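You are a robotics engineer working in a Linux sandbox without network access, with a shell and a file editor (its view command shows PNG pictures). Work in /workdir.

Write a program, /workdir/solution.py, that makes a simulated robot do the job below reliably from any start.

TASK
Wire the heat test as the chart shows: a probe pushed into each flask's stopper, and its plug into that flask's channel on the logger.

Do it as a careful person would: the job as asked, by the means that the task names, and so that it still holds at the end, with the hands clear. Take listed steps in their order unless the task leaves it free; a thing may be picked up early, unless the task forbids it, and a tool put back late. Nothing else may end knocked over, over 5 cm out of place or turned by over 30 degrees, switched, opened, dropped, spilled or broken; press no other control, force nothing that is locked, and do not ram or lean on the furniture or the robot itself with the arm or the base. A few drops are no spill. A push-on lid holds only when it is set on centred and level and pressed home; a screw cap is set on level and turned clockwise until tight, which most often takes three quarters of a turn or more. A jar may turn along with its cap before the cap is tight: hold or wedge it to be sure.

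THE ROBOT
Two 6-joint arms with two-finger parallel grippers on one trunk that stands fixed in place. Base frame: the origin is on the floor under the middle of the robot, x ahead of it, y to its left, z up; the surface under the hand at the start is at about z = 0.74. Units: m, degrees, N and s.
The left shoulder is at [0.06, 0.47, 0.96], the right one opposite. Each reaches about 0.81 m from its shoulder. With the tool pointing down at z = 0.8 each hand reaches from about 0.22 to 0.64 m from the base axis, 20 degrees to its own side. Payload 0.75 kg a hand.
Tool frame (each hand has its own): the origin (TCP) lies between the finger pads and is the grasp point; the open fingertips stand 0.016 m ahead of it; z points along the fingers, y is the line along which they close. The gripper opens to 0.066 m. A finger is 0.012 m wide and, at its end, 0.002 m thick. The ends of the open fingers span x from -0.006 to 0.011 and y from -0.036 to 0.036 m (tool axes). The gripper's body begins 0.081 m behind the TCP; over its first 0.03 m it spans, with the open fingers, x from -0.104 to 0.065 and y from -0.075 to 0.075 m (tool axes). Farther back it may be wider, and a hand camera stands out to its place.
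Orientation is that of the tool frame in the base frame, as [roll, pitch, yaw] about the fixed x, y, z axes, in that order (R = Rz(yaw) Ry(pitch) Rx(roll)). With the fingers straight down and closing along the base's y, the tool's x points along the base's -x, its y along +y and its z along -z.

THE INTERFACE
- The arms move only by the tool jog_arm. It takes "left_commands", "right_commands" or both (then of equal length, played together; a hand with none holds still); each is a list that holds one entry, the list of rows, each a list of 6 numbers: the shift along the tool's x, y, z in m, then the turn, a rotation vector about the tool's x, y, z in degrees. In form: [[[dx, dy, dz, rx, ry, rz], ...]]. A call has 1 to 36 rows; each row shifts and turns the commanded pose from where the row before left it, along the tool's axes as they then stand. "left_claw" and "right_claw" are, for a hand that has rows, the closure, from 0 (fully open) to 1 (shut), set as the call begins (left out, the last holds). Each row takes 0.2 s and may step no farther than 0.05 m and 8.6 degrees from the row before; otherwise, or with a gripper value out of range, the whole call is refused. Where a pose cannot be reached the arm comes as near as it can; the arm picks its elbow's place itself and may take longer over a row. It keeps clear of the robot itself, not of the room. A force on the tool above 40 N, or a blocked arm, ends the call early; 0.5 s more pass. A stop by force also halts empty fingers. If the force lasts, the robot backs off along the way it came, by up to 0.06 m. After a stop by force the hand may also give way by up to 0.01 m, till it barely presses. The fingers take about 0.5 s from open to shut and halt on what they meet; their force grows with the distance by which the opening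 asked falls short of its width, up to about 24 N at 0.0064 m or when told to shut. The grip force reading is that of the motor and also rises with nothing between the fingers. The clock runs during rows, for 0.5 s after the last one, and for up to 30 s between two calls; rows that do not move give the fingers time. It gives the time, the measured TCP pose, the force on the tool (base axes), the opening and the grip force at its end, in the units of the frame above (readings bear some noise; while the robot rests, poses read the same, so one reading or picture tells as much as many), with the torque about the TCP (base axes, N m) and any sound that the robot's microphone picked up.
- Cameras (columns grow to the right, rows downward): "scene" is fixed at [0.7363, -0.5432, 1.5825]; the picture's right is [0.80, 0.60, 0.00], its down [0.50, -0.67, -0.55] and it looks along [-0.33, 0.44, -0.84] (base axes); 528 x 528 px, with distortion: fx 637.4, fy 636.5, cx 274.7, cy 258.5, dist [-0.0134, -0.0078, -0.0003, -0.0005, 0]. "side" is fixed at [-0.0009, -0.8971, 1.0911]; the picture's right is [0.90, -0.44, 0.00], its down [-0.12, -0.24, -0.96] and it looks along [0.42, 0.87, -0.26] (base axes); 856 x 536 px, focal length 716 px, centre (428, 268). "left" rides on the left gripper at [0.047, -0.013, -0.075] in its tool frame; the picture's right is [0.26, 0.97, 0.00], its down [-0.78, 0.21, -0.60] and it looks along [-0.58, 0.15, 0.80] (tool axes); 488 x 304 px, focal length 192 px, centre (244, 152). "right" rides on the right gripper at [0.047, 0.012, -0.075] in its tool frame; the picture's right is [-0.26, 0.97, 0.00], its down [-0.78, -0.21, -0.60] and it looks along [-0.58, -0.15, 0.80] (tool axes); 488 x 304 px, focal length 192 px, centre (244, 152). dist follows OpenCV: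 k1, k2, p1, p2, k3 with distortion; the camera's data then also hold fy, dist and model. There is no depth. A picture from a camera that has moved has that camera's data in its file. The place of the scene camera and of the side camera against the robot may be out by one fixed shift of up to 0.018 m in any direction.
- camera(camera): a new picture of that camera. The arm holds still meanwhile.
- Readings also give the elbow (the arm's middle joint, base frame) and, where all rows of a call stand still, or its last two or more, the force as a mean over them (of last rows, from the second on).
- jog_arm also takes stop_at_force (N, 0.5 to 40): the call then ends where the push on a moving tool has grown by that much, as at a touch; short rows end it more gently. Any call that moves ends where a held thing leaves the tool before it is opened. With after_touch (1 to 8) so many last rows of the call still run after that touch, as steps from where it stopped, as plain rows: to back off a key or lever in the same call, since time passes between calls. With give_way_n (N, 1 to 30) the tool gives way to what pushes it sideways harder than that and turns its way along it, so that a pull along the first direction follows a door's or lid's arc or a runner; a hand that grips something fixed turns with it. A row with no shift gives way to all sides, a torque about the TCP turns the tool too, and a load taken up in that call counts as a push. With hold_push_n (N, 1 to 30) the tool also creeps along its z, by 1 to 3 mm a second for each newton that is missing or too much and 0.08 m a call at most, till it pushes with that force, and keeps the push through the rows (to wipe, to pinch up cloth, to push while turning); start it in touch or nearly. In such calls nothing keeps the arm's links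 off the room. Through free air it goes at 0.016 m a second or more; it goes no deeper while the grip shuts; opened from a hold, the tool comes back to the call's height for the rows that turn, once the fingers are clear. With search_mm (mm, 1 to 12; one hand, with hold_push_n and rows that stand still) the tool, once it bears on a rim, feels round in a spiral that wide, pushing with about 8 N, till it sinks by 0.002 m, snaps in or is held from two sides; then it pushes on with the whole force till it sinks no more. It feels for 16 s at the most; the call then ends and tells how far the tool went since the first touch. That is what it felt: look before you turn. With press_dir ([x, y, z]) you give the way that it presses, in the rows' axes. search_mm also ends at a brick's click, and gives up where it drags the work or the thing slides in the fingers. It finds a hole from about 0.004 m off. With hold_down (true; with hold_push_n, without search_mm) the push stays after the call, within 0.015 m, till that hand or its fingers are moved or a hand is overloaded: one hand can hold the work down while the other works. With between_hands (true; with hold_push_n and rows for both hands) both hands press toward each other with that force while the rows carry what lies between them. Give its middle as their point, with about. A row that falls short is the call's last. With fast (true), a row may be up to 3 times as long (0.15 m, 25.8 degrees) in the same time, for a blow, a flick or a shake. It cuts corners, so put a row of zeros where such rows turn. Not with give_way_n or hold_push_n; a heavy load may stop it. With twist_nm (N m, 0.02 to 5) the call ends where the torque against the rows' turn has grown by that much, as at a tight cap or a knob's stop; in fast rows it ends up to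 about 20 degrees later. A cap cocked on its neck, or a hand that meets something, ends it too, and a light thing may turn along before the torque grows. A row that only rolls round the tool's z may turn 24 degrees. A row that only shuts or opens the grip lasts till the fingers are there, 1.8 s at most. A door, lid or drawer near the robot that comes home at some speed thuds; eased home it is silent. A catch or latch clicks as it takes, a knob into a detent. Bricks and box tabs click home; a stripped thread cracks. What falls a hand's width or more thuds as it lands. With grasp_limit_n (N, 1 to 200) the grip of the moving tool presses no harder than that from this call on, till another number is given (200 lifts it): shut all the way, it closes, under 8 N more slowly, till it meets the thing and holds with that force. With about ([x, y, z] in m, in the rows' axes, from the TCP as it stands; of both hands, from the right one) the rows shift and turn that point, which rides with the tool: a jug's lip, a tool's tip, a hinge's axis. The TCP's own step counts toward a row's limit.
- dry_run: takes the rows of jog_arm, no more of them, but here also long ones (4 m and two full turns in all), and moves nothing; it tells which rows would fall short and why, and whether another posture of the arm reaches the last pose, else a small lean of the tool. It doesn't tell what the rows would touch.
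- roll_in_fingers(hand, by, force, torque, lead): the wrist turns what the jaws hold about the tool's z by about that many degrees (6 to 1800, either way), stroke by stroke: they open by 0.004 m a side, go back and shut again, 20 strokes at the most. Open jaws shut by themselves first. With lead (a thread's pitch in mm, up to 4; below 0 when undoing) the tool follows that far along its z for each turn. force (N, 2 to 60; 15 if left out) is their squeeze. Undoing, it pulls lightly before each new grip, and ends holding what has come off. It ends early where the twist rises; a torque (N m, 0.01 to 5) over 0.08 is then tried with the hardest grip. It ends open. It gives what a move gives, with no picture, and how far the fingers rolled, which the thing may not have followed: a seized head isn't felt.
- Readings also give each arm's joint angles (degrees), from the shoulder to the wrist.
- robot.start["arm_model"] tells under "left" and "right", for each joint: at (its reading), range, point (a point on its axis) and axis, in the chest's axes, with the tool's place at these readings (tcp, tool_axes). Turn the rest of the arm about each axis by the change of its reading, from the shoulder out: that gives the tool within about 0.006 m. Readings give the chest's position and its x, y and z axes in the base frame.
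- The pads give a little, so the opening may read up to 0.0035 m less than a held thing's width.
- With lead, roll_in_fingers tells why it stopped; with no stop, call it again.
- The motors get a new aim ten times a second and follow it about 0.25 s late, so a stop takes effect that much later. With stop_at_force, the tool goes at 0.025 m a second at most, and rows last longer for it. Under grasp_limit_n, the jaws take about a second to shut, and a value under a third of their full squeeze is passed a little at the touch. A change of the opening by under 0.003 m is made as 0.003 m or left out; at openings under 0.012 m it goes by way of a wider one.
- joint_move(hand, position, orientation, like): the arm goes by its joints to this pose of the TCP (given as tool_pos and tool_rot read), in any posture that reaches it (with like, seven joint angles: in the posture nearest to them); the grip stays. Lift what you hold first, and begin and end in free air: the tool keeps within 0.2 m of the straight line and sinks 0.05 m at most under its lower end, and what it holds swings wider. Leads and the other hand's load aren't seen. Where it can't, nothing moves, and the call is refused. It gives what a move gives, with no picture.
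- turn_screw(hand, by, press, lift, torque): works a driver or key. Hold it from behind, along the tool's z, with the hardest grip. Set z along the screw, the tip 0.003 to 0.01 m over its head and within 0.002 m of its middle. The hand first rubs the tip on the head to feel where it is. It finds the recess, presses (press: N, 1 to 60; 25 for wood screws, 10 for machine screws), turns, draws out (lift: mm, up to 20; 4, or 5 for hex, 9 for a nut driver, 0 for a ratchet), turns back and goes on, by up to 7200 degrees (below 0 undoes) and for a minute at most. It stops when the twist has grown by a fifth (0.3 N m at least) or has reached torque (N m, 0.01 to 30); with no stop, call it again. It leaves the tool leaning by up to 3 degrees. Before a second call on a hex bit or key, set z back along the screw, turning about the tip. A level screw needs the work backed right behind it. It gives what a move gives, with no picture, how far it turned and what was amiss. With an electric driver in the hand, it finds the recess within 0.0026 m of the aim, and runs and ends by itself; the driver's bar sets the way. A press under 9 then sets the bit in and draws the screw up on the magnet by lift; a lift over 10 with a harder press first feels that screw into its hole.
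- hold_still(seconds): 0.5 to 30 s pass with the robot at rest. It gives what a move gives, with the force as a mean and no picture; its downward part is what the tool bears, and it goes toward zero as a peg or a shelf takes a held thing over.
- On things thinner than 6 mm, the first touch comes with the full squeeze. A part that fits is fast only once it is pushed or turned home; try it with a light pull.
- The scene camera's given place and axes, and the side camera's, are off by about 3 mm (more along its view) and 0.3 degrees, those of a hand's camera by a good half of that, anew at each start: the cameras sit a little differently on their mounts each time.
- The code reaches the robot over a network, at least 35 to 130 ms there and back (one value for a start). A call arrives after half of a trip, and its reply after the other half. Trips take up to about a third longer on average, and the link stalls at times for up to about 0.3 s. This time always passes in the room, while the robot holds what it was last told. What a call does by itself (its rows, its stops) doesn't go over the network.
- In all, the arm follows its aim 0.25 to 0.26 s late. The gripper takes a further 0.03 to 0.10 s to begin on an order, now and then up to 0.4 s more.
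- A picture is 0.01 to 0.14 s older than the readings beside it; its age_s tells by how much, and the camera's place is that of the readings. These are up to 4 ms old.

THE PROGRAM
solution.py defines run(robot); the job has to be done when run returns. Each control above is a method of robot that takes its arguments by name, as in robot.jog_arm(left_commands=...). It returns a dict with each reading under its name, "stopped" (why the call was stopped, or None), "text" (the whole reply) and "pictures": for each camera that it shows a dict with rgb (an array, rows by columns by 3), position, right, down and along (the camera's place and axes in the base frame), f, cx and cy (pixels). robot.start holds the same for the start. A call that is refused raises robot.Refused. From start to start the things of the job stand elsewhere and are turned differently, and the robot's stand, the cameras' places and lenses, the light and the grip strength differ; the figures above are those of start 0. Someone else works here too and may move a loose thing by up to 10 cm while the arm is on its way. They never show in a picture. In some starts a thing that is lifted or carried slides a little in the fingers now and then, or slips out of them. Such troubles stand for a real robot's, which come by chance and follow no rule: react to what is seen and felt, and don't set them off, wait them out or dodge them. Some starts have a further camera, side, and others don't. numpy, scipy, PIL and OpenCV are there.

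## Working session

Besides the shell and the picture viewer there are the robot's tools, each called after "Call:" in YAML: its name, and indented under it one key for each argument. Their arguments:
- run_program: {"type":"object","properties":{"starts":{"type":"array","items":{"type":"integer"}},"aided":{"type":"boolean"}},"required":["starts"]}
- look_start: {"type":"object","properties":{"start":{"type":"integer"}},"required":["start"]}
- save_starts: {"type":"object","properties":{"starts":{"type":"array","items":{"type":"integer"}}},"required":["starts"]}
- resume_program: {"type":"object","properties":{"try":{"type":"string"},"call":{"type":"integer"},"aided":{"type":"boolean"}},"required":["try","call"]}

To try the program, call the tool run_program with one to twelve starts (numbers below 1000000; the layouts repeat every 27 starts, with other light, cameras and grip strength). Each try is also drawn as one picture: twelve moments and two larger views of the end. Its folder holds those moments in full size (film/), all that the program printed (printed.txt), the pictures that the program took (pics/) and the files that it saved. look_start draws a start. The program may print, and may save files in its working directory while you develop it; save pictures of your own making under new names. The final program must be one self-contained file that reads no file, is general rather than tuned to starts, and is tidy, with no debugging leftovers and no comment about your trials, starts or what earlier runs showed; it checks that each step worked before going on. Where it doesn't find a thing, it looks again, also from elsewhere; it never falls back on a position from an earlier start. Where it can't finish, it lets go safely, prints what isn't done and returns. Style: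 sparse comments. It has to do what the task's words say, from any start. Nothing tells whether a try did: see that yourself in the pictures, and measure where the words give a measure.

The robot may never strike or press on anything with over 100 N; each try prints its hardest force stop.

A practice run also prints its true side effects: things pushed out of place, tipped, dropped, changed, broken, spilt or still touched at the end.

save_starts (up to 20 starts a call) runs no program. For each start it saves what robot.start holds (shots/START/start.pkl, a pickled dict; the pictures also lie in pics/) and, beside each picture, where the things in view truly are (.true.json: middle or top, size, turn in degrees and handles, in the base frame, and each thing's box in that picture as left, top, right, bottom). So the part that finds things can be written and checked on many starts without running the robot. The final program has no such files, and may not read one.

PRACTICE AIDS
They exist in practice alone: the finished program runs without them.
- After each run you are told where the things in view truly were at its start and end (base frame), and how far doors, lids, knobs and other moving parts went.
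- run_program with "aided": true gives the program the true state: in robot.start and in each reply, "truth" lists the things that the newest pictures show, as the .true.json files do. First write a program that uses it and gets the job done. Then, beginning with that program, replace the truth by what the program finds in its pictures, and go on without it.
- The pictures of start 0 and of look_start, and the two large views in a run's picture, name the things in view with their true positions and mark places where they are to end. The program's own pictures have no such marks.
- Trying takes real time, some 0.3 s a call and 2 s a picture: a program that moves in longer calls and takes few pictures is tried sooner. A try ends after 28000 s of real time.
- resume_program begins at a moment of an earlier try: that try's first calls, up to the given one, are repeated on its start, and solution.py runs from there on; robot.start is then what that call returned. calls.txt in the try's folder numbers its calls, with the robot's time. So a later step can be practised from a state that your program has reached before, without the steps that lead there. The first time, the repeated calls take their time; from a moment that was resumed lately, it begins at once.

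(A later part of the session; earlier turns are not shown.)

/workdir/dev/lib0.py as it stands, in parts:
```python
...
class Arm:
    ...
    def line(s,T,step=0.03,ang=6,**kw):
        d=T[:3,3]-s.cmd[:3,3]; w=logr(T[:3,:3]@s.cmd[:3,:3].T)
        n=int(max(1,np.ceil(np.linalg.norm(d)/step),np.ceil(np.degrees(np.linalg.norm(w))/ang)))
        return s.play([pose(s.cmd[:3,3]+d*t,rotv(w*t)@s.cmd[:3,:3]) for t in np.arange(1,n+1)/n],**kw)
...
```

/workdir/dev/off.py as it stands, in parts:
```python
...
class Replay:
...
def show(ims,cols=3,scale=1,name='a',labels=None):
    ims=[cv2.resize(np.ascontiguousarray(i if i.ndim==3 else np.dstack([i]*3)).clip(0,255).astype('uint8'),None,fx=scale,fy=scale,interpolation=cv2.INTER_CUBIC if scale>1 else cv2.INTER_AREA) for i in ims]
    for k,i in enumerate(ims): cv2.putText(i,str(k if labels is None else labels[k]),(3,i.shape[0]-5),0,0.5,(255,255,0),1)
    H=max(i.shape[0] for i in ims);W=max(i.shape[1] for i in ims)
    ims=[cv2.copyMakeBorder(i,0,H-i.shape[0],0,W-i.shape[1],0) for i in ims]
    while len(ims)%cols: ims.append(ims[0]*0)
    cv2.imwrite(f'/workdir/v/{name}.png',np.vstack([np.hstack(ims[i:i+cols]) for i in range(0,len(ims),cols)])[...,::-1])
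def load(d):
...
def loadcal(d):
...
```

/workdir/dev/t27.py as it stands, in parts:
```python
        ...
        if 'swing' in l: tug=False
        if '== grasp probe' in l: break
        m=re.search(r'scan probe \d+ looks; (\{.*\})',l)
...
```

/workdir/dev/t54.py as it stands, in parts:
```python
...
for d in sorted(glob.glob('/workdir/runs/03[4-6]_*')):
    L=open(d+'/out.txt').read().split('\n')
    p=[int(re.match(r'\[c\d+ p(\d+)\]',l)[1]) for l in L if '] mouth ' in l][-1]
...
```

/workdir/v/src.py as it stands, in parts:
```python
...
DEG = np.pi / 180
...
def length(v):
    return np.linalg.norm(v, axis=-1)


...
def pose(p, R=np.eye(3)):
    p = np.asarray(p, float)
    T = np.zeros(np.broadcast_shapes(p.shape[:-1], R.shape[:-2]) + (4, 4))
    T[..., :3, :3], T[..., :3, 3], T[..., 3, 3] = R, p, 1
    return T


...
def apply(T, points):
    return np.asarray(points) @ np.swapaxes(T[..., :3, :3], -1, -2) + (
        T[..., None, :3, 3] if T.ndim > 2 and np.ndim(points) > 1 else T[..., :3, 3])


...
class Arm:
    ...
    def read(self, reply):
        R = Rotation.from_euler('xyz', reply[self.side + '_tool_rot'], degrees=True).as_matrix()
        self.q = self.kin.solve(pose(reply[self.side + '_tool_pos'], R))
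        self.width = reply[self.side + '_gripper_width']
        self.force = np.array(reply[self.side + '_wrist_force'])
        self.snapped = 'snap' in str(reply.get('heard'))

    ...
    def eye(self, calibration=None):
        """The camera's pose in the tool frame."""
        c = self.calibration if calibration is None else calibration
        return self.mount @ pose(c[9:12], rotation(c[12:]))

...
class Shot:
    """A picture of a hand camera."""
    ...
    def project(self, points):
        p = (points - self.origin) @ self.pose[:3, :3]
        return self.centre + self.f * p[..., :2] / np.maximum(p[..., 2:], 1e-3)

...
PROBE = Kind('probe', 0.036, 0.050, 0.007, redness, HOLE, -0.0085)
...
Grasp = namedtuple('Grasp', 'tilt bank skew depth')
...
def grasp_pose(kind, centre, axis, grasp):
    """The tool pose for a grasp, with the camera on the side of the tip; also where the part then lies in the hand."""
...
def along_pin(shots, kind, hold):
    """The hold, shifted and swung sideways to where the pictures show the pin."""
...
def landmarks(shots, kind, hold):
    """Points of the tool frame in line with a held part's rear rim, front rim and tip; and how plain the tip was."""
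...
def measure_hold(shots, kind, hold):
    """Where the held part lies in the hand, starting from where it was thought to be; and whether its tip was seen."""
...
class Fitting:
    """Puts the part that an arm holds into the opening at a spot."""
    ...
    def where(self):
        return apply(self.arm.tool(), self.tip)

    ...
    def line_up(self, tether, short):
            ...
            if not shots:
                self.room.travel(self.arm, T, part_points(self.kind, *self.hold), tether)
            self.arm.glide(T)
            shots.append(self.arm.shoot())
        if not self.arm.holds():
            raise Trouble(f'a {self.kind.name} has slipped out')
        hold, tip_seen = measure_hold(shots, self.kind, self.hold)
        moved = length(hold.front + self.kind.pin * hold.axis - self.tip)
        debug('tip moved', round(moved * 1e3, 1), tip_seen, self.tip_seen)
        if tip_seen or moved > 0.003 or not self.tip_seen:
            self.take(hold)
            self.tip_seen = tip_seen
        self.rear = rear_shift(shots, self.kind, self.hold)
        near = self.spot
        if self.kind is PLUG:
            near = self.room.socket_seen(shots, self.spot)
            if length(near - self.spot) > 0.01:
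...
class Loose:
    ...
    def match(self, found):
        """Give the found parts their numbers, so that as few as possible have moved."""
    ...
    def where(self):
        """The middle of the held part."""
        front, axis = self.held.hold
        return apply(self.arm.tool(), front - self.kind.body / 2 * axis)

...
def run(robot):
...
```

View /workdir/v/a.png

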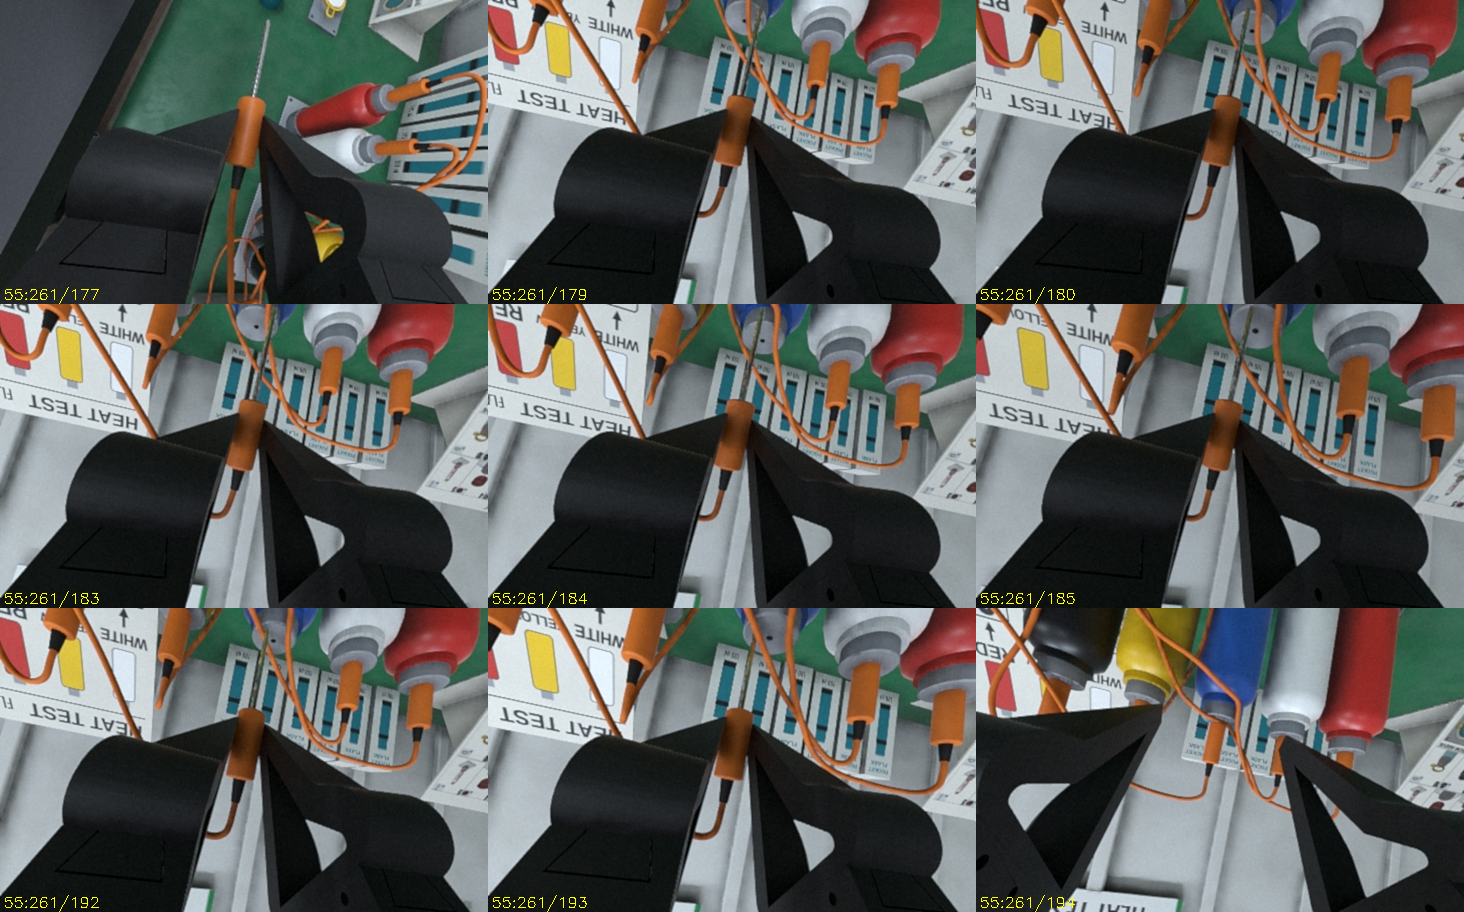

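```bash
cd /workdir && cat src/c_shot.py | sed -n 1,60p; sed -n '/^def measure_hold/,/^def stands_proud/p' src/d_find.py; grep -n "^def \|^PROBE\|^PLUG\|^Kind\|^Hold\|^GAPE\|^FINGERTIPS" src/*.py
```

```text
def camera_pose(picture):
    axes = np.c_[picture['right'], picture['down'], picture['along']]
    return pose(picture['position'], Rotation.from_matrix(axes).as_matrix())


class Shot:
    """A picture of a hand camera."""

    def __init__(self, arm, picture):
        self.arm, self.width = arm, arm.width
        self.rgb = np.asarray(picture['rgb'], np.float32)
        self.f, self.centre = picture['f'], np.array([picture['cx'] - 0.5, picture['cy'] - 0.5])
        self.q = arm.kin.solve(camera_pose(picture) @ inverse(arm.mount))
        self.locate()

    def locate(self):
        self.tool = self.arm.tool(self.q)
        self.pose = self.tool @ self.arm.eye()
        self.origin = self.pose[:3, 3]

    def sight(self, pixels):
        """Lines of sight in the camera's frame."""
        flat = (np.asarray(pixels) - self.centre) / self.f
        return unit(np.concatenate([flat, np.ones_like(flat[..., :1])], -1))

    def project(self, points):
        p = (points - self.origin) @ self.pose[:3, :3]
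        return self.centre + self.f * p[..., :2] / np.maximum(p[..., 2:], 1e-3)

    def free(self, pixels):
        """Which pixels lie in the picture and clear of the fingers."""
        eye = self.arm.eye()
        rays, (x, y, z) = self.sight(pixels) @ eye[:3, :3].T, eye[:3, 3]
        near = (0.015 - 0.36 * z - x) / np.minimum(rays[..., 0] + 0.36 * rays[..., 2], -1e-3)
        far = (-0.010 + 0.36 * z - x) / np.minimum(rays[..., 0] - 0.36 * rays[..., 2], -1e-3)
        aside = np.maximum(*(abs(y + t * rays[..., 1]) - 0.08 * (0.016 - z - t * rays[..., 2]) for t in (near, far)))
        inside = (abs(pixels - self.centre) < self.centre - 1).all(-1)
        return inside & ((z + near * rays[..., 2] > 0.021) | (aside < self.width / 2 - 0.0003))

    def sees(self, points):
        return self.free(self.project(points))

    def sample(self, points, image=None):
        """Colours where these points appear."""
        pixels = self.project(points).astype(np.float32)
        image = self.rgb if image is None else image
        grid = pixels if pixels.ndim == 3 else pixels.reshape(-1, 1, 2)
        values = cv2.remap(image, grid, None, cv2.INTER_LINEAR, borderMode=cv2.BORDER_REPLICATE)
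        return values.reshape(pixels.shape[:-1] + image.shape[2:])


def features(shot):
    grey = np.sqrt(shot.rgb.mean(2) * 255).astype(np.uint8)
    sift = cv2.SIFT_create(contrastThreshold=0.02, enable_precise_upscale=True)
    points, words = sift.detectAndCompute(grey, None)
    pixels = np.array([p.pt for p in points])
    keep = shot.free(pixels) & shot.free(pixels + [0, 6]) & np.array([p.size < 9 for p in points])
    words = words[keep]
src/a_geom.py:24:def unit(v):
src/a_geom.py:28:def length(v):
src/a_geom.py:32:def heading(angle):
src/a_geom.py:36:def turn(axis, angle):
src/a_geom.py:43:def rotation(vector):
src/a_geom.py:47:def rotation_vector(R):
src/a_geom.py:51:def pose(p, R=np.eye(3)):
src/a_geom.py:58:def inverse(T):
src/a_geom.py:63:def apply(T, points):
src/a_geom.py:68:def shifted(T, by):
src/a_geom.py:72:def backed_off(T, height):
src/a_geom.py:78:def placed(tool_point, at, R):
src/a_geom.py:83:def aimed(yaw, tilt, bank=0.0):
src/c_shot.py:3:def camera_pose(picture):
src/c_shot.py:54:def features(shot):
src/c_shot.py:64:def calibrate(arms, shots):
src/c_shot.py:123:def sheet(origin, down, right, size, step):
src/c_shot.py:129:def level_sheet(centre, half, step):
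src/c_shot.py:134:def mosaic(shots, points, count=5, room=None):
src/d_find.py:3:def ramp(value, low, high):
src/d_find.py:7:def orange(rgb):
src/d_find.py:12:def green(rgb):
src/d_find.py:17:def redness(rgb):
src/d_find.py:21:def paleness(rgb):
src/d_find.py:27:Kind = namedtuple('Kind', 'name body pin play tone opening beside')
src/d_find.py:28:PROBE = Kind('probe', 0.036, 0.050, 0.007, redness, HOLE, -0.0085)
src/d_find.py:29:PLUG = Kind('plug', 0.030, 0.014, 0.002, paleness, SOCKET, 0.0052)
src/d_find.py:39:def peaks(score, least, apart):
src/d_find.py:45:def find_parts(shot, kind, centre, half):
src/d_find.py:72:def silhouettes(shot, points, centre, axis, rods):
src/d_find.py:88:def end_signs(shot, end, way, body, stub):
src/d_find.py:100:def fit_part(shot, kind, centre, angle):
src/d_find.py:145:def distinct(parts):
src/d_find.py:154:def find_clutter(shots, table):
src/d_find.py:161:def find_leads(shots, table):
src/d_find.py:167:def spot_score(rgb, step, inner, outer, spare=0):
src/d_find.py:175:def find_spot(shot, near, size, reach, spare=0):
src/d_find.py:201:def looks_down_on(shot, points):
src/d_find.py:205:def triangulate(shots, near, size, reach):
src/d_find.py:223:def find_sockets(shots, centre, half):
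src/d_find.py:241:def top_marks(shots, frame, half):
src/d_find.py:252:def match_logger(shots, frame, marks, half, swing):
src/d_find.py:275:def longest_row(spots, pitch):
src/d_find.py:284:def find_flasks(shots, centre, half):
src/d_read.py:3:def find_chart(points, logger):
src/d_read.py:21:def ink_of(rgb, size):
src/d_read.py:28:def glyph(ink, blob):
src/d_read.py:39:def socket_labels(shots, logger, sockets):
src/d_read.py:52:def chart_columns(shots, room):
src/d_read.py:74:def flask_colour(shots, hole):
src/d_read.py:86:def colour_marks(colours):
src/d_read.py:92:def pair_up(cost):
src/d_read.py:103:def read_chart(shots, room):
src/e_room.py:3:def box_points(low, high, step=0.014):
src/e_room.py:16:def finger_points(width):
src/e_room.py:22:def post_distance(points, top, radius):
src/e_room.py:26:def rod_distance(points, a, b, radius):
src/e_room.py:31:def parked(arm):
src/f_grasp.py:4:Hold = namedtuple('Hold', 'front axis')
src/f_grasp.py:6:GAPE, NARROW = 0.027, 0.019
src/f_grasp.py:7:FINGERTIPS = 0.016 * Z
src/f_grasp.py:13:def grasp_pose(kind, centre, axis, grasp):
src/f_grasp.py:25:def peering(arm, T, height):
src/f_grasp.py:30:def part_points(kind, front, axis):
src/f_grasp.py:34:def grasp_depth(bank, gape):
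src/f_grasp.py:39:def grasp_choices(working):
src/f_grasp.py:50:def plan_grasp(room, arm, kind, part, others, working, failed):
src/f_grasp.py:72:def lead_distance(points, part):
src/f_grasp.py:77:def plan_place(loose, number, grasp, tether):
src/f_grasp.py:113:def plan_hold_out(room, arm, grasp, anchor):
src/f_grasp.py:129:def window(profile, first, last):
src/f_grasp.py:134:def part_strip(shots, kind, hold):
src/f_grasp.py:143:def rear_rim(kind, rgb, tone, step):
src/f_grasp.py:157:def rear_shift(shots, kind, hold):
src/f_grasp.py:162:def along_pin(shots, kind, hold):
src/f_grasp.py:177:def landmarks(shots, kind, hold):
src/f_grasp.py:197:def measure_hold(shots, kind, hold):
src/f_grasp.py:222:def stands_proud(shot, kind, spot):
src/g_fit.py:3:def upright(yaw, hold):
src/g_fit.py:9:def approaches(arm, kind, spot, hold):
src/g_fit.py:17:def working_tilts(arm, kind, spot):
src/g_fit.py:24:def lead_over(room, arm, stopper):
src/g_fit.py:41:def clear_stopper(room, arm, hole):
src/i_job.py:10:def sweep(arm, offset):
src/i_job.py:23:def attempt(step, *args):
src/i_job.py:220:def run(robot):
```

```bash
cd /workdir && cat dev/off.py dev/head.py dev/pv.py build.py
```

```text
import sys,glob,pickle,json,time
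sys.path.insert(0,'/workdir')
from build import src
exec(compile(src,'/workdir/v/src.py','exec')); open('/workdir/v/src.py','w').write(src)
debug=print
np.set_printoptions(precision=4,suppress=True,linewidth=200)
def local(f, v): return (np.array([f.ahead, f.aside, Z]) @ v * 1e3).round(1)
class End(Exception): pass
class Replay:
    class Refused(Exception): pass
    def __init__(s,d):
        s.dir=glob.glob("/workdir/runs/"+(f"{int(d):03d}_*" if ":" not in str(d) else "%03d_start%s"%(int(d.split(":")[0]),d.split(":")[1])))[0]; s.start,s.log=pickle.load(open(s.dir+'/rec.pkl','rb')); s.i=0; s.npic=0
    def reply(s,i):
        r=s.log[i][2]
        if isinstance(r,str): raise s.Refused(r)
        r=dict(r); r['pictures']={k:{**p,'rgb':cv2.imdecode(p['rgb'],1)} for k,p in r['pictures'].items()}; return r
    def pics(s): return [(i,k,p) for i,l in enumerate(s.log) if l[0]=='camera' for k,p in s.reply(i)['pictures'].items()]
    def __getattr__(s,name):
        def call(**kw):
            if s.i>=len(s.log) or s.log[s.i][0]!=name: raise End((s.i,name))
            s.i+=1; s.npic+=name=='camera'; s.last=s.reply(s.i-1); return s.last
        return call
def show(ims,cols=3,scale=1,name='a',labels=None):
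    ims=[cv2.resize(np.ascontiguousarray(i if i.ndim==3 else np.dstack([i]*3)).clip(0,255).astype('uint8'),None,fx=scale,fy=scale,interpolation=cv2.INTER_CUBIC if scale>1 else cv2.INTER_AREA) for i in ims]
    for k,i in enumerate(ims): cv2.putText(i,str(k if labels is None else labels[k]),(3,i.shape[0]-5),0,0.5,(255,255,0),1)
    H=max(i.shape[0] for i in ims);W=max(i.shape[1] for i in ims)
    ims=[cv2.copyMakeBorder(i,0,H-i.shape[0],0,W-i.shape[1],0) for i in ims]
    while len(ims)%cols: ims.append(ims[0]*0)
    cv2.imwrite(f'/workdir/v/{name}.png',np.vstack([np.hstack(ims[i:i+cols]) for i in range(0,len(ims),cols)])[...,::-1])
def load(d):
    r=Replay(d); arms=[Arm(r,s) for s in('left','right')]; shots=[]
    for i,(name,kw,rep) in enumerate(r.log):
        if name=='camera' and kw['camera'] in('left','right'):
            a=arms[kw['camera']=='right']; p=r.reply(i)['pictures'][a.side]
            if a.mount is None: a.mount=inverse(a.kin.tool(a.q))@camera_pose(p)
            s=Shot(a,p); s.truth=rep.get('truth'); s.call=i; shots.append(s)
        elif isinstance(rep,dict) and 'left_tool_pos' in rep:
            for a in arms: a.read(rep)
    return r,arms,shots
def grid(x0,x1,y0,y1,z,res):
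    Xs,Ys=np.meshgrid(np.arange(x1,x0,-res),np.arange(y1,y0,-res),indexing='ij'); return np.dstack([Xs,Ys,Xs*0+z])
import io,contextlib,os
def loadcal(d):
    r,arms,shots=load(d); f=r.dir+'/cal.pkl'
    if os.path.exists(f):
        for a,c in zip(arms,pickle.load(open(f,'rb'))): a.calibration=c
    else:
        with contextlib.redirect_stdout(io.StringIO()): calibrate(arms,shots[:26])
        pickle.dump([a.calibration for a in arms],open(f,'wb'))
    for s in shots: s.locate()
    return r,arms,shots


import sys, pickle, time, traceback
np.set_printoptions(precision=4, suppress=True, linewidth=200)
def local(f, v): return (np.array([f.ahead, f.aside, Z]) @ v * 1e3).round(1)
class Rec:
    def __init__(s, robot):
        s.r = robot; s.start = robot.start; s.Refused = robot.Refused; s.log = []; s.npic = 0; s.old = []
        if RESUME:
            s.start, log = pickle.load(open('/workdir/runs/%s/rec.pkl' % RESUME[0], 'rb')); s.old = log[:int(RESUME[1])]
    def __getattr__(s, name):
        def call(**kw):
            assert len(s.log) < globals().get('CAP', 1700), 'cap'
            if len(s.log) < len(s.old):
                entry = s.old[len(s.log)]; assert entry[0] == name, ('replay', len(s.log), entry[0], name); s.log.append(entry)
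                if isinstance(entry[2], str): raise s.Refused(entry[2])
                for k, v in kw.items():
                    if k.endswith('commands') and (np.shape(v) != np.shape(entry[1][k]) or abs(np.array(v) - entry[1][k]).max() > 2e-3): print('REPLAY DIFFERS')
                r = dict(entry[2]); r['pictures'] = {k: {**p, 'rgb': cv2.imdecode(p['rgb'], 1)} for k, p in r['pictures'].items()}
                s.npic += bool(r['pictures']); s.last = r
                return r
            try: r = getattr(s.r, name)(**kw)
            except s.Refused as e:
                s.log.append((name, kw, str(e))); raise
            c = dict(r); c['pictures'] = {k: {**p, 'rgb': cv2.imencode('.png', np.asarray(p['rgb']))[1]} for k, p in (r.get('pictures') or {}).items()}
            s.npic += bool(c['pictures']); s.log.append((name, kw, c)); s.last = r
            return r
        return call
_run = run
def run(robot):
    rec = Rec(robot); old = sys.stdout
    class Out:
        def __init__(s): s.f = open('out.txt', 'w', buffering=1); s.nl = True
        def write(s, t):
            if s.nl and t: s.f.write('[c%d p%d] ' % (len(rec.log), rec.npic))
            s.f.write(t); s.nl = t.endswith('\n') if t else s.nl
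        def flush(s): pass
    sys.stdout = Out()
    try: _run(rec)
    except Exception: print(traceback.format_exc())
    finally:
        sys.stdout = old
        pickle.dump((rec.start, rec.log), open('rec.pkl', 'wb'))
        print('\n'.join(l[:130] for l in open('out.txt').read().split('\n') if re.search('] (Trying|Looking|Going|Not done|All leads|Traceback|Nothing)', l))[:700])
import re
# pv.py [scale cols] RUN:START/pic ...   (pic numbers as in out.txt)
exec(open('/workdir/dev/off.py').read())
a=sys.argv[1:]; scale,cols=float(a[0]),int(a[1]); ims=[]; R={}; lab=[]
for t in a[2:]:
    if '/' in t: d,t=t.split('/')
    if d not in R: r=Replay(d); R[d]=r,[i for i,l in enumerate(r.log) if l[0]=='camera']
    r,idx=R[d]; ims.append(list(r.reply(idx[int(t)-1])['pictures'].values())[0]['rgb']); lab.append(d+'/'+t)
show(ims,cols,scale,labels=lab)
import sys,glob
src=''.join(open(f).read() for f in sorted(glob.glob('/workdir/src/*.py')))
if __name__=='__main__':
    if sys.argv[1]=='final':
        import re
        src=re.sub(r'^ *debug\(.*\n','',src,flags=re.M)
    else:
        src+='\ndebug=print\n'+(open(sys.argv[2]).read() if len(sys.argv)>2 and sys.argv[2]!='-' else '')+open('/workdir/dev/head.py').read()+'\nRESUME=%r\n'%(sys.argv[3:] or None)
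    open('/workdir/solution.py','w').write(src)
```

```bash
cd /workdir && cat src/f_grasp.py; sed -n 1,44p src/d_find.py; sed -n 167,200p src/d_find.py
```

```text
Grasp = namedtuple('Grasp', 'tilt bank skew depth')
Hold = namedtuple('Hold', 'front axis')
Held = namedtuple('Held', 'number grasp hold')
GAPE, NARROW = 0.027, 0.019
FINGERTIPS = 0.016 * Z
SETBACK = 0.014
WORKING_TILTS = 43, 46, 40
MM = 4  # samples in a millimetre of a strip


def grasp_pose(kind, centre, axis, grasp):
    """The tool pose for a grasp, with the camera on the side of the tip; also where the part then lies in the hand."""
    tilt, bank, skew, depth = (np.asarray(v, float) for v in grasp)
    R = aimed(np.arctan2(axis[..., 1], axis[..., 0]) + np.pi + skew, -tilt, bank)
    along = np.stack([np.cos(tilt), 0 * tilt, np.sin(tilt)], -1)
    share = ramp(tilt, 0, 25 * DEG)[..., None]
    pinch = FINGERTIPS + (0.002 - 0.006 * share) * X - depth[..., None] * np.cross(along, Y)
    setback = kind.body / 2 + share * (SETBACK - kind.body / 2)
    T = pose(centre + axis * (kind.body / 2 - setback) - (R @ pinch[..., None])[..., 0], R)
    return T, Hold(pinch + setback * along, along)


def peering(arm, T, height):
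    """A pose above a grasp from which the camera sees the part between the fingers."""
    return backed_off(T, height) @ pose(-0.1 * arm.sign * height * Y)


def part_points(kind, front, axis):
    return front + np.linspace(-kind.body - BOOT, kind.pin, 9)[:, None] * axis


def grasp_depth(bank, gape):
    """How far past a part's axis the fingertips get before the lower one meets the table."""
    return np.minimum((RADIUS - (gape / 2 - 0.0025) * np.sin(abs(bank))) / np.cos(bank), 0.0055)


def grasp_choices(working):
    """Grasps, best first, with the tilts that suit an insertion; without tilts, any that will do to shift a part."""
    tilts, banks, skews = (working, (0, 8, 15, 21), (0, 6)) if working else (
        (-20, 0, 20, 35), (0, 10, 20, 28, 35), (0, 12, 24))
    rows = np.array([(t, b * i, s * j) for t in tilts for b in banks for s in skews
                     for i in (1, -1)[:1 + (b > 0)] for j in (1, -1)[:1 + (s > 0)]], float)
    cost = abs(rows - [tilts[0] if working else 15, 0, 0]) @ [1.5 if working else 0.3, 1.2, 1]
    tilt, bank, skew = np.radians(rows[np.argsort(cost)]).T
    return Grasp(tilt, bank, skew, grasp_depth(bank, GAPE)), np.sort(cost)


def plan_grasp(room, arm, kind, part, others, working, failed):
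    """The cheapest grasp that is in reach and free of collision, with its cost; None if there is none."""
    grasps, cost = grasp_choices(working)
    for grasp in failed:
        cost = cost + 20 * np.exp(-(length(np.transpose(grasps[:3]) - grasp[:3]) / (12 * DEG)) ** 2)
    T, _ = grasp_pose(kind, part.centre, part.axis, grasps)
    q, above = arm.solve(T), arm.solve(peering(arm, T, 0.05))
    slack = np.minimum(arm.kin.room(q), arm.kin.room(above))
    ok = np.flatnonzero(slack > 4 * DEG)
    if not len(ok):
        return None
    gap = np.minimum(*(room.clearance(arm, joints[ok], GAPE, alone=True) for joints in (q, above)))
    cost = cost[ok] + 2000 * np.maximum(0.012 - gap, 0) + np.maximum(12 - slack[ok] / DEG, 0)
    hand = apply(T[ok], np.vstack([finger_points(GAPE), BODY]))
    for other in others:
        near = rod_distance(hand, other.centre - 0.018 * other.axis, other.centre + 0.018 * other.axis, RADIUS).min(1)
        cost += 4000 * np.maximum(0.002 - near, 0)
    cost[gap < 0.0045] = np.inf
    best = cost.argmin()
    return (Grasp(*(v[ok[best]] for v in grasps)), cost[best]) if np.isfinite(cost[best]) else None


def lead_distance(points, part):
    """From points to the first stretch of a part's lead."""
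    return rod_distance(points, part.centre - 0.03 * part.axis, part.centre - 0.2 * part.axis, 0)


def plan_place(loose, number, grasp, tether):
    """Where to lay a held part, near its old place, so that it is easy to take and leaves little slack to a tether."""
    room, arm, kind, part, others = loose.room, loose.arm, loose.kind, loose.parts[number], loose.others(number)
    x, y, angle = (v.ravel() for v in np.meshgrid(
        np.arange(0.24, 0.5, 0.02), np.arange(0.08, 0.51, 0.02), np.radians(np.arange(15, 121, 15))))
    centre, axis = np.c_[x, arm.sign * y, np.full(len(x), room.table + RADIUS)], heading(arm.sign * angle)
    spine = centre[:, None] + np.linspace(-0.04, kind.body / 2 + kind.pin, 6)[:, None] * axis[:, None]
    cost = length(centre - part.centre) + 0.02 * length(axis - part.axis) + 0.08 * length(axis - arm.sign * Y)
    cost += 10 * np.maximum(0.02 - room.distance(spine).min(1), 0)
    things = np.vstack([room.clutter] + [part_points(kind, p.centre + p.axis * kind.body / 2, p.axis) for p in others])
    if len(things):
        cost += 10 * np.maximum(0.035 - KDTree(things).query(spine)[0].min(1), 0)
    for other in others:
        cost += 5 * np.maximum(0.025 - lead_distance(centre, other), 0)
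    leads = find_leads(loose.shots, room.table)
    leads = leads[rod_distance(leads, part.centre + 0.03 * part.axis, part.centre - 0.08 * part.axis, 0.015) > 0]
    if len(leads):
        cost += 5 * np.maximum(0.02 - KDTree(leads).query(spine[:, 1:4])[0].min(1), 0)
    for place in loose.laid[number]:
        cost += 0.15 * np.exp(-(length(centre - place) / 0.05) ** 2)
    if tether is not None:
        slack = SPAN - length(centre - tether)
        cost += 20 * np.maximum(-slack, 0) + 1.3 * np.maximum(slack - 0.03, 0)
    # The springy lead may swing the part round once it is let go.
    working = Grasp(*(v[0] for v in grasp_choices(loose.tilts)[0]))
    for way, swing, refusal in ((grasp, 0, np.inf), (working, 0, np.inf), (working, -25, 0.12), (working, 25, 0.12)):
        T = grasp_pose(kind, centre, axis @ turn(Z, swing * DEG), way)[0]
        slack = np.minimum(*(arm.kin.room(arm.solve(backed_off(T, up))) for up in (0, 0.05)))
        ok = (slack > 4 * DEG) & np.isfinite(cost)
        if ok.any():
            gap = room.clearance(arm, arm.solve(backed_off(T[ok], 0.015 if way is grasp else 0.003)), GAPE, alone=True)
            cost[ok] += np.minimum(refusal, np.maximum(12 * DEG - slack[ok], 0) + 40 * np.maximum(0.014 - gap, 0))
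        cost[~ok] += refusal
    return Part(centre[cost.argmin()], axis[cost.argmin()], part.score) if np.isfinite(cost.min()) else part


def plan_hold_out(room, arm, grasp, anchor):
    """A hand pose that holds a probe up with its lead drawn out from an anchor."""
    away, up, swing = (v.ravel() for v in np.radians(np.meshgrid(
        np.arange(95, 131, 5), np.arange(6, 31, 4), np.arange(-45, 46, 15))))
    centre = anchor + SPAN * (heading(away) * np.cos(up)[:, None] + np.sin(up)[:, None] * Z)
    T, hold = grasp_pose(PROBE, centre, heading(away + swing), grasp)
    cost = 2 * abs(away - 105 * DEG) + abs(up - 20 * DEG) + 0.3 * abs(swing)
    ok = np.flatnonzero(arm.kin.room(arm.solve(T)) > 8 * DEG)
    if len(ok):
        ok = ok[room.clearance(arm, arm.solve(T[ok]), arm.width, part_points(PROBE, *hold), alone=True) > 0.03]
    if not len(ok):
        raise Trouble('no free place to hold a probe')
    debug('hold out', centre[ok[cost[ok].argmin()]].round(2), round(cost[ok].min(), 2))
    return T[ok[cost[ok].argmin()]]


def window(profile, first, last):
    """Means over a window that runs from first to last samples ahead, along the first axis."""
    return np.roll(ndimage.uniform_filter1d(profile, last - first + 1, 0), -((first + last + 1) // 2), 0)


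def part_strip(shots, kind, hold):
    """Points of the tool frame along and across a part, and how each picture shows them."""
    strip = sheet(hold.front - (kind.body + 0.04) * hold.axis - 0.012 * Y, hold.axis, Y,
                  (kind.body + kind.pin + 0.07, 0.0241), 0.001 / MM)
    rgb = np.stack([shot.sample(apply(shot.tool, strip)) for shot in shots], 2)
    tone = ndimage.gaussian_filter(np.sqrt(rgb), (1, 1, 0, 0))
    return strip, rgb, tone, np.median(length(window(tone, 1, MM) - window(tone, -MM, -1)), -1)


def rear_rim(kind, rgb, tone, step):
    """Row and lane of a strip at which the black boot meets the body."""
    light = ndimage.uniform_filter1d(np.median(tone.max(-1), -1), 2 * MM, 1)
    cable = ndimage.maximum_filter1d(np.median(orange(rgb), -1), 3 * MM, 1)
    rim = np.minimum(window(light, MM, 5 * MM), window(light, 1, MM)) - np.maximum(
        window(light, -MM, -1), window(light, -9 * MM, -MM))
    rim = rim * (0.3 + window(cable, -17 * MM, -14 * MM))
    rim = ndimage.uniform_filter1d(rim, 5 * MM, 1)[22 * MM:58 * MM, 8 * MM:16 * MM]
    if rim.max() < 1:
        raise Trouble(f'the {kind.name} is not seen between the fingers')
    row, lane = np.add(np.unravel_index(rim.argmax(), rim.shape), (22 * MM, 8 * MM))
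    return row - MM + step[row - MM:row + MM, lane - MM:lane + MM + 1].mean(1).argmax(), lane


def rear_shift(shots, kind, hold):
    """How far a part's rear end lies behind where the hold puts it."""
    return 0.04 - rear_rim(kind, *part_strip(shots, kind, hold)[1:])[0] / MM / 1000


def along_pin(shots, kind, hold):
    """The hold, shifted and swung sideways to where the pictures show the pin."""
    tone = part_strip(shots, kind, hold)[2]
    ridge = np.minimum(*(length(tone - np.roll(tone, k * 3 * MM, 1)) for k in (-1, 1)))
    ridge = ndimage.uniform_filter1d(np.minimum(ridge, 3).mean(-1), 2 * MM, 1)
    offset, slope, ahead = np.meshgrid(np.linspace(-2, 2, 17), np.linspace(-0.2, 0.2, 41),
                                       np.linspace(0.25, 0.85, 40) * kind.pin * 1000)
    lanes = 12 + offset + slope * (ahead + SETBACK * 1000)
    score = ndimage.map_coordinates(ridge, [(kind.body * 1000 + 40 + ahead) * MM, lanes * MM], order=1).mean(-1)
    best = (score - 0.1 * offset[..., 0] ** 2 - 10 * slope[..., 0] ** 2).argmax()
    offset, slope = offset[..., 0].flat[best] / 1000, slope[..., 0].flat[best]
    debug('pin', round(offset * 1e3, 1), round(slope / DEG, 1), round(score.flat[best], 2))
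    return Hold(hold.front + (offset + slope * SETBACK) * Y, unit(hold.axis + slope * Y))


def landmarks(shots, kind, hold):
    """Points of the tool frame in line with a held part's rear rim, front rim and tip; and how plain the tip was."""
    strip, rgb, tone, step = part_strip(shots, kind, hold)
    row, lane = rear_rim(kind, rgb, tone, step)
    first = row + round((kind.body * 1000 - 2) * MM)
    shoulders = step[first:first + 9 * MM][:, lane + np.r_[-4 * MM:-3 * MM + 1, 3 * MM:4 * MM + 1]]
    front = first + shoulders.mean(1).argmax()
    shaft, ahead = window(tone, -4 * MM, -MM), window(tone, 2, 2 * MM)
    sides = [np.roll(shaft, k * 3 * MM, 1) for k in (-1, 1)]
    end = np.min([length(shaft - other) for other in sides + [ahead]], 0)
    end += length(window(tone, -MM, -1) - window(tone, 1, MM))
    end = np.median(end - np.mean([length(side - ahead) for side in sides], 0), -1)
    end = ndimage.gaussian_filter(end, (0.5, 2)) * np.exp(-(np.linspace(-12, 12, end.shape[1]) / 3) ** 2)
    first = front + round(kind.pin * 600 * MM)
    end = end[first:first + round(kind.pin * 700 * MM)]
    tip = tuple(np.add(np.unravel_index(end.argmax(), end.shape), (first, 0)))
    debug('marks', np.round(np.array([(row, lane), (front, lane), tip]) / MM - [kind.body * 1000 + 40, 12], 2).tolist(), round(end.max(), 1))
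    return np.array([strip[row, lane], strip[front, lane], strip[tip]]), end.max()


def measure_hold(shots, kind, hold):
    """Where the held part lies in the hand, starting from where it was thought to be; and whether its tip was seen."""
    eye, hold = shots[0].arm.eye()[:3, 3], along_pin(shots, kind, hold)
    marks, plainness = landmarks(shots, kind, hold)
    ways = np.array([hold.axis, Y, np.cross(Y, hold.axis)])

    def moved(x):
        axis = rotation(x[3] * Y) @ unit(hold.axis + x[4] * Y)
        return Hold(hold.front + x[:3] @ ways + SETBACK * (axis - hold.axis), axis)

    def misses(x, doubt):
        front, axis = moved(x)
        up = np.cross(Y, axis)
        points = np.array([front - (kind.body + 0.0003) * axis + 0.0072 * up, front + 0.0061 * up,
                           front + (kind.pin - 0.0003) * axis])
        off = np.cross(unit(points - eye), unit(marks - eye)) / [[0.02, 0.003, 0.02], [0.02, 0.005, 0.02], [doubt] * 3]
        return np.r_[off.ravel(), x / [0.004, 0.001, 0.0012, 4 * DEG, 2 * DEG]]

    with_tip, without = (least_squares(misses, np.zeros(5), x_scale=[0.001] * 3 + [0.02] * 2, args=[doubt])
                         for doubt in (0.002, 1))
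    tip_seen = plainness > 3.3 and with_tip.cost - without.cost < min(plainness - 2, 6)
    debug('hold', (with_tip.x[:3] * 1e3).round(1), (with_tip.x[3:] / DEG).round(1), round(with_tip.cost, 1), round(without.cost, 1), tip_seen)
    return moved((with_tip if tip_seen else without).x), tip_seen


def stands_proud(shot, kind, spot):
    """How much higher than home a part stands in the opening at a spot."""
    into_hand = inverse(shot.tool)
    return rear_shift([shot], kind, Hold(apply(into_hand, spot), into_hand[:3, :3] @ -Z))


def ramp(value, low, high):
    return np.clip((value - low) / (high - low), 0, 1)


def orange(rgb):
    r, g, b = np.moveaxis(rgb + 4, -1, 0)
    return np.minimum(ramp((r - g) / (r + g), 0.0, 0.16), ramp((g - b) / (g + b), 0.04, 0.16))


def green(rgb):
    r, g, b = np.moveaxis(rgb + 4, -1, 0)
    return (g > 1.2 * r) & (g > 1.08 * b)


def redness(rgb):
    return np.log((rgb[..., 0] + 15) / (rgb[..., 1] + 15))


def paleness(rgb):
    return np.log(np.maximum(rgb.min(-1), 40) + 15)


# An opening is a dark spot of the first radius, with plain ground at the second.
SOCKET, HOLE = (0.007, 0.0115), (0.002, 0.008)
Kind = namedtuple('Kind', 'name body pin play tone opening beside')
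PROBE = Kind('probe', 0.036, 0.050, 0.007, redness, HOLE, -0.0085)
PLUG = Kind('plug', 0.030, 0.014, 0.002, paleness, SOCKET, 0.0052)
RADIUS, BOOT = 0.0075, 0.012
SPAN = 0.53  # from a probe to its plug, with the lead just slack
FLASK_HEIGHT, FLASK_PITCH, FLASK_RADIUS, STOPPER_RADIUS = 0.192, 0.066, 0.029, 0.017
LOGGER_HEIGHT, SOCKET_PITCH, SOCKETS = 0.050, 0.038, 6
LOGGER_MIDDLE, LOGGER_HALF = np.array([0.035, 0, 0]), np.array([0.061, 0.126, LOGGER_HEIGHT])

Part = namedtuple('Part', 'centre axis score')


def peaks(score, least, apart):
    """Indices of the local maxima, best first."""
    top = (score == ndimage.maximum_filter(score, apart)) & (score > least)
    return np.argwhere(top)[np.argsort(-score[top])]


def spot_score(rgb, step, inner, outer, spare=0):
    """How much darker a disc is than the darkest part of a ring around it, some spare twelfths aside."""
    grey = ndimage.gaussian_filter(np.nan_to_num(rgb.mean(-1)), 0.4 * inner / step)
    ring = np.sort([np.roll(grey, np.round(heading(a)[:2] * outer / step).astype(int), (0, 1))
                    for a in np.arange(12) * np.pi / 6], 0)[spare]
    return (ring - grey) / (ring + 30)


def find_spot(shot, near, size, reach, spare=0):
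    """The middle of a socket or stopper hole close to a point and at its height; None if unseen."""
    step = size[1] / 20
    points = level_sheet(near, reach + 1.5 * size[1], step)
    seen = shot.sees(points)
    rgb = np.where(seen[..., None], shot.sample(points), 255 if spare else 0)
    score = spot_score(rgb, step, *size, spare) * (length(points - near) < reach) * seen
    if score.max() < 0.12:
        return None
    spot = points.reshape(-1, 3)[score.argmax()]
    grey = rgb.mean(-1)
    for _ in range(3):
        away = length(points - spot)
        ring, disc = seen & (abs(away - size[1]) < step), away < size[0]
        if not ring.any() or seen[disc].mean() < 0.9:
            return None
        bright, dark = np.median(grey[ring]), np.percentile(grey[disc], 30)
        if bright < dark + 5:
            return None
        weight = ramp(grey, 0.75 * bright + 0.25 * dark, 0.4 * bright + 0.6 * dark) * (away < size[0] + 0.002)
        if size is SOCKET:
            weight[away < 0.6 * size[0]] = 1
        spot = np.tensordot(weight, points, 2) / weight.sum()
    return spot
```

```bash
cd /workdir && cat > dev/t60.py <<'E'
# replay a run, draw assumed tip on touch-down pictures
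exec(open('/workdir/dev/off.py').read())
import pickle
out=[]
def collect(d):
    r=Replay(d); rows=[]
    old=Fitting.find_mouth
    def fm(self,spot):
        shots=[]; sh=self.arm.shoot
        def shoot():
            s=sh(); shots.append((s,self.where().copy(),r.npic)); return s
        self.arm.shoot=shoot
        try: m=old(self,spot)
        finally: del self.arm.shoot
        if shots and self.kind is PROBE: rows.append(dict(run=d,pic=shots[0][2],shot=shots[0][0],tip=shots[0][1],mouth=m,spot=spot,hold=self.hold,ahead=self.ahead,aside=self.aside,tool=shots[0][0].tool,entered=None,taps=0))
        return m
    oldf=Fitting.feel_for
    def ff(self,mouth,doubt):
        ok=oldf(self,mouth,doubt)
        if self.kind is PROBE: rows[-1]['entered']=(self.spot.copy(),self.where().copy()) if ok else False
        return ok
    Fitting.find_mouth=fm; Fitting.feel_for=ff
    try:
        with contextlib.redirect_stdout(io.StringIO()): run(r)
    except End as e: print('end',e)
    Fitting.find_mouth=old; Fitting.feel_for=oldf
    for w in rows:
        s=w.pop('shot'); w.update(rgb=s.rgb.astype('uint8'),pose=s.pose,f=s.f,centre=s.centre)
    return rows
for d in sys.argv[1:]:
    t=time.time(); rows=collect(d); pickle.dump(rows,open('/workdir/dev/touch_%s.pkl'%d.replace(':','_'),'wb')); print(d,len(rows),round(time.time()-t))
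E
(python3 dev/t60.py 55:259 55:252 > /tmp/a.txt 2>&1 &) ; python3 dev/t60.py 55:261; sleep 45; cat /tmp/a.txt
```

```text
55:261 8 253
```

```bash
cd /workdir && cat > dev/t61.py <<'E'
exec(open('/workdir/dev/off.py').read())
ims=[];lab=[]
def proj(w,p):
    q=(p-w['pose'][:3,3])@w['pose'][:3,:3]; return w['centre']+w['f']*q[...,:2]/q[...,2:]
for d in sys.argv[1:]:
    for w in pickle.load(open('/workdir/dev/touch_%s.pkl'%d.replace(':','_'),'rb')):
        tip=apply(w['tool'],w['hold'].front+PROBE.pin*w['hold'].axis)
        c=proj(w,tip); S=5; h=32
        x0,y0=int(c[0])-h,max(int(c[1])-h//2,0)
        im=cv2.resize(w['rgb'][y0:y0+2*h,x0:x0+2*h],None,fx=S,fy=S,interpolation=cv2.INTER_CUBIC)
        p=((c-[x0,y0]+0.5)*S).astype(int)
        cv2.line(im,(p[0]-40,p[1]),(p[0]-22,p[1]),(255,0,255),1); cv2.line(im,(p[0]+22,p[1]),(p[0]+40,p[1]),(255,0,255),1); cv2.line(im,(p[0],p[1]-40),(p[0],p[1]-22),(255,0,255),1)
        ims.append(im); lab.append('%s/%d %s'%(d,w['pic'],'ok' if w['entered'] else w['entered']))
show(ims,4,1,labels=lab)
E
cat /tmp/a.txt; python3 dev/t61.py 55:261 55:259
```

```text
(no output)
```

View /workdir/v/a.png

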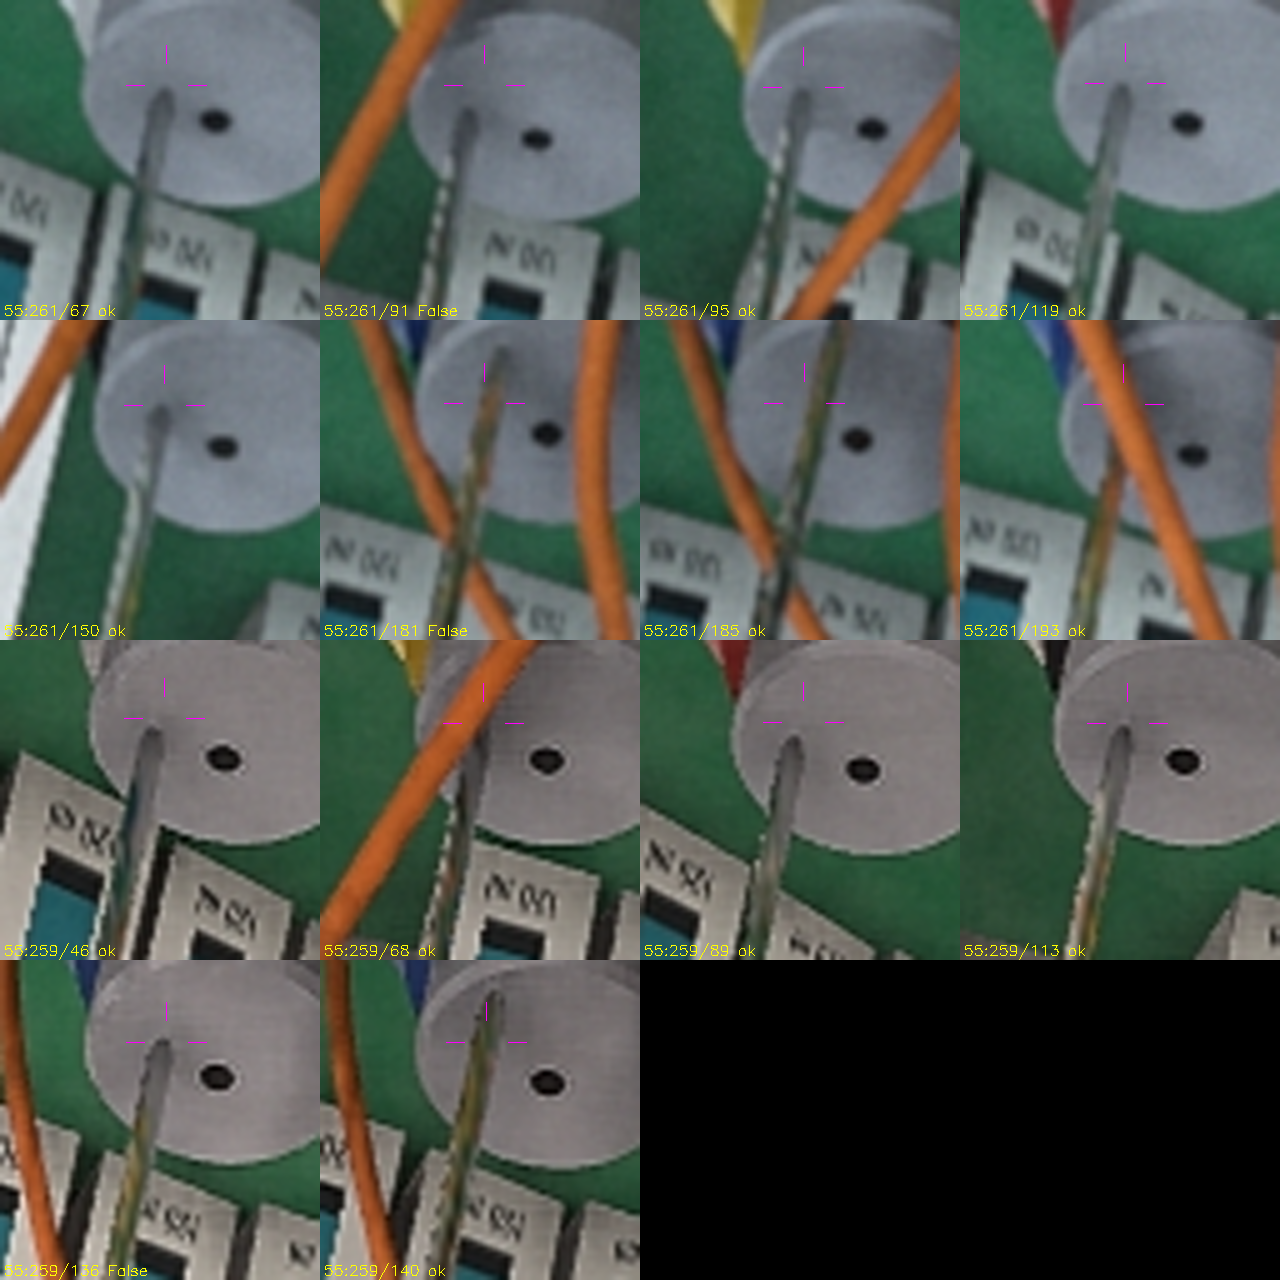

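```bash
cd /workdir && cat > dev/t62.py <<'E'
# collect probe touch-down pictures from logs, without a replay
exec(open('/workdir/dev/off.py').read())
import re
debug=lambda *a:None
for d in sys.argv[1:]:
    t0=time.time()
    r,arms,shots=loadcal(d); rows=[]; hold=None; seen=False; lastpic=None
    for line in open(r.dir+'/out.txt'):
        m=re.match(r'\[c(\d+) p(\d+)\] (.*)',line)
        if not m: continue
        p,t=int(m[2]),m[3]; s=shots[p-1]
        nums=lambda t:[float(v) for v in re.findall(r'-?\d+\.?\d*',t)]
        if t.startswith('== grasp probe'):
            hold=grasp_pose(PROBE,Z,X,Grasp(nums(t)[-3]*DEG,0,0,0.005))[1]; seen=False
        if s.arm.side!='left' or hold is None: continue
        try:
            if t.startswith('yaw'):
                hold,seen=measure_hold([s],PROBE,hold)
            if t.startswith('tip moved'):
                h,ts=measure_hold(shots[p-3:p],PROBE,hold)
                if ts or not seen or length(h.front+0.05*h.axis-hold.front-0.05*hold.axis)>0.003: hold,seen=h,ts
        except Trouble: pass
        if t.startswith('mouth'):
            rows.append(dict(run=d,pic=p,hold=hold,rgb=s.rgb.astype('uint8'),pose=s.pose,tool=s.tool,f=s.f,centre=s.centre,eye=s.arm.eye(),width=s.width,taps=[],mouth=t))
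        if t.strip().startswith('aim') and rows: rows[-1]['taps'].append(nums(t))
    pickle.dump(rows,open('/workdir/dev/touch2_%s.pkl'%d.replace(':','_'),'wb')); print(d,len(rows),round(time.time()-t0),flush=True)
E
pkill -f t60.py; export OMP_NUM_THREADS=1 OPENBLAS_NUM_THREADS=1
(timeout 500 python3 dev/t62.py 54:237 54:238 54:239 54:240 54:241 54:242 54:243 54:244 54:245 54:246 54:247 54:249 > /tmp/a.txt 2>&1 &) ; timeout 500 python3 dev/t62.py 55:250 55:251 55:252 55:253 55:254 55:255 55:256 55:257 55:258 55:259 55:260 55:261; sleep 5; cat /tmp/a.txt
```

```text
55:250 5 7
55:251 5 7
55:252 7 9
55:253 5 7
55:254 5 6
55:255 5 6
55:256 5 6
55:257 5 6
55:258 5 5
55:259 6 5
55:260 5 7
55:261 8 8
54:237 5 6
54:238 5 6
54:239 5 5
54:240 5 6
54:241 5 7
54:242 5 4
54:243 5 5
54:244 5 6
54:245 5 6
54:246 5 8
54:247 5 6
54:249 5 5
```

```bash
cd /workdir && cat > dev/t63.py <<'E'
exec(open('/workdir/dev/off.py').read())
debug=lambda *a:None
class A:
    def __init__(s,e): s.e=e
    def eye(s): return s.e
def shot_of(w):
    s=Shot.__new__(Shot); s.arm=A(w['eye']); s.width=w['width']; s.rgb=w['rgb'].astype('float32'); s.f=w['f']; s.centre=w['centre']; s.tool=w['tool']; s.pose=w['pose']; s.origin=s.pose[:3,3]; return s
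W=[w for f in sorted(glob.glob('/workdir/dev/touch2_*.pkl')) for w in pickle.load(open(f,'rb'))]
def crop(w,s,tip,marks,S=3,h=26):
    c=s.project(tip); x0,y0=int(c[0])-h,max(int(c[1])-h,0)
    im=cv2.resize(w['rgb'][y0:y0+2*h,x0:x0+2*h],None,fx=S,fy=S,interpolation=cv2.INTER_CUBIC)
    for m,col in marks:
        if m is None: continue
        p=((s.project(m)-[x0,y0]+0.5)*S).astype(int)
        cv2.line(im,(p[0]-22,p[1]),(p[0]-11,p[1]),col,1); cv2.line(im,(p[0]+11,p[1]),(p[0]+22,p[1]),col,1); cv2.line(im,(p[0],p[1]-22),(p[0],p[1]-11),col,1)
    return im
if __name__=='__main__' and len(sys.argv)>1 and sys.argv[1]=='old':
    ims=[];lab=[]
    for k,w in enumerate(W):
        s=shot_of(w); hold=w['hold']; tip=apply(s.tool,hold.front+0.05*hold.axis)
        try: marks,pl=landmarks([s],PROBE,along_pin([s],PROBE,hold)); m=apply(s.tool,marks[2])
        except Trouble: m,pl=None,0
        ims.append(crop(w,s,tip,[(tip,(255,0,255)),(m,(255,255,0))])); lab.append('%d %.1f t%d'%(k,pl,len(w['taps'])))
    show(ims[:63],9,1,labels=lab[:63]); show(ims[63:],9,1,name='b',labels=lab[63:])
E
python3 dev/t63.py old
```

```text
(no output)
```

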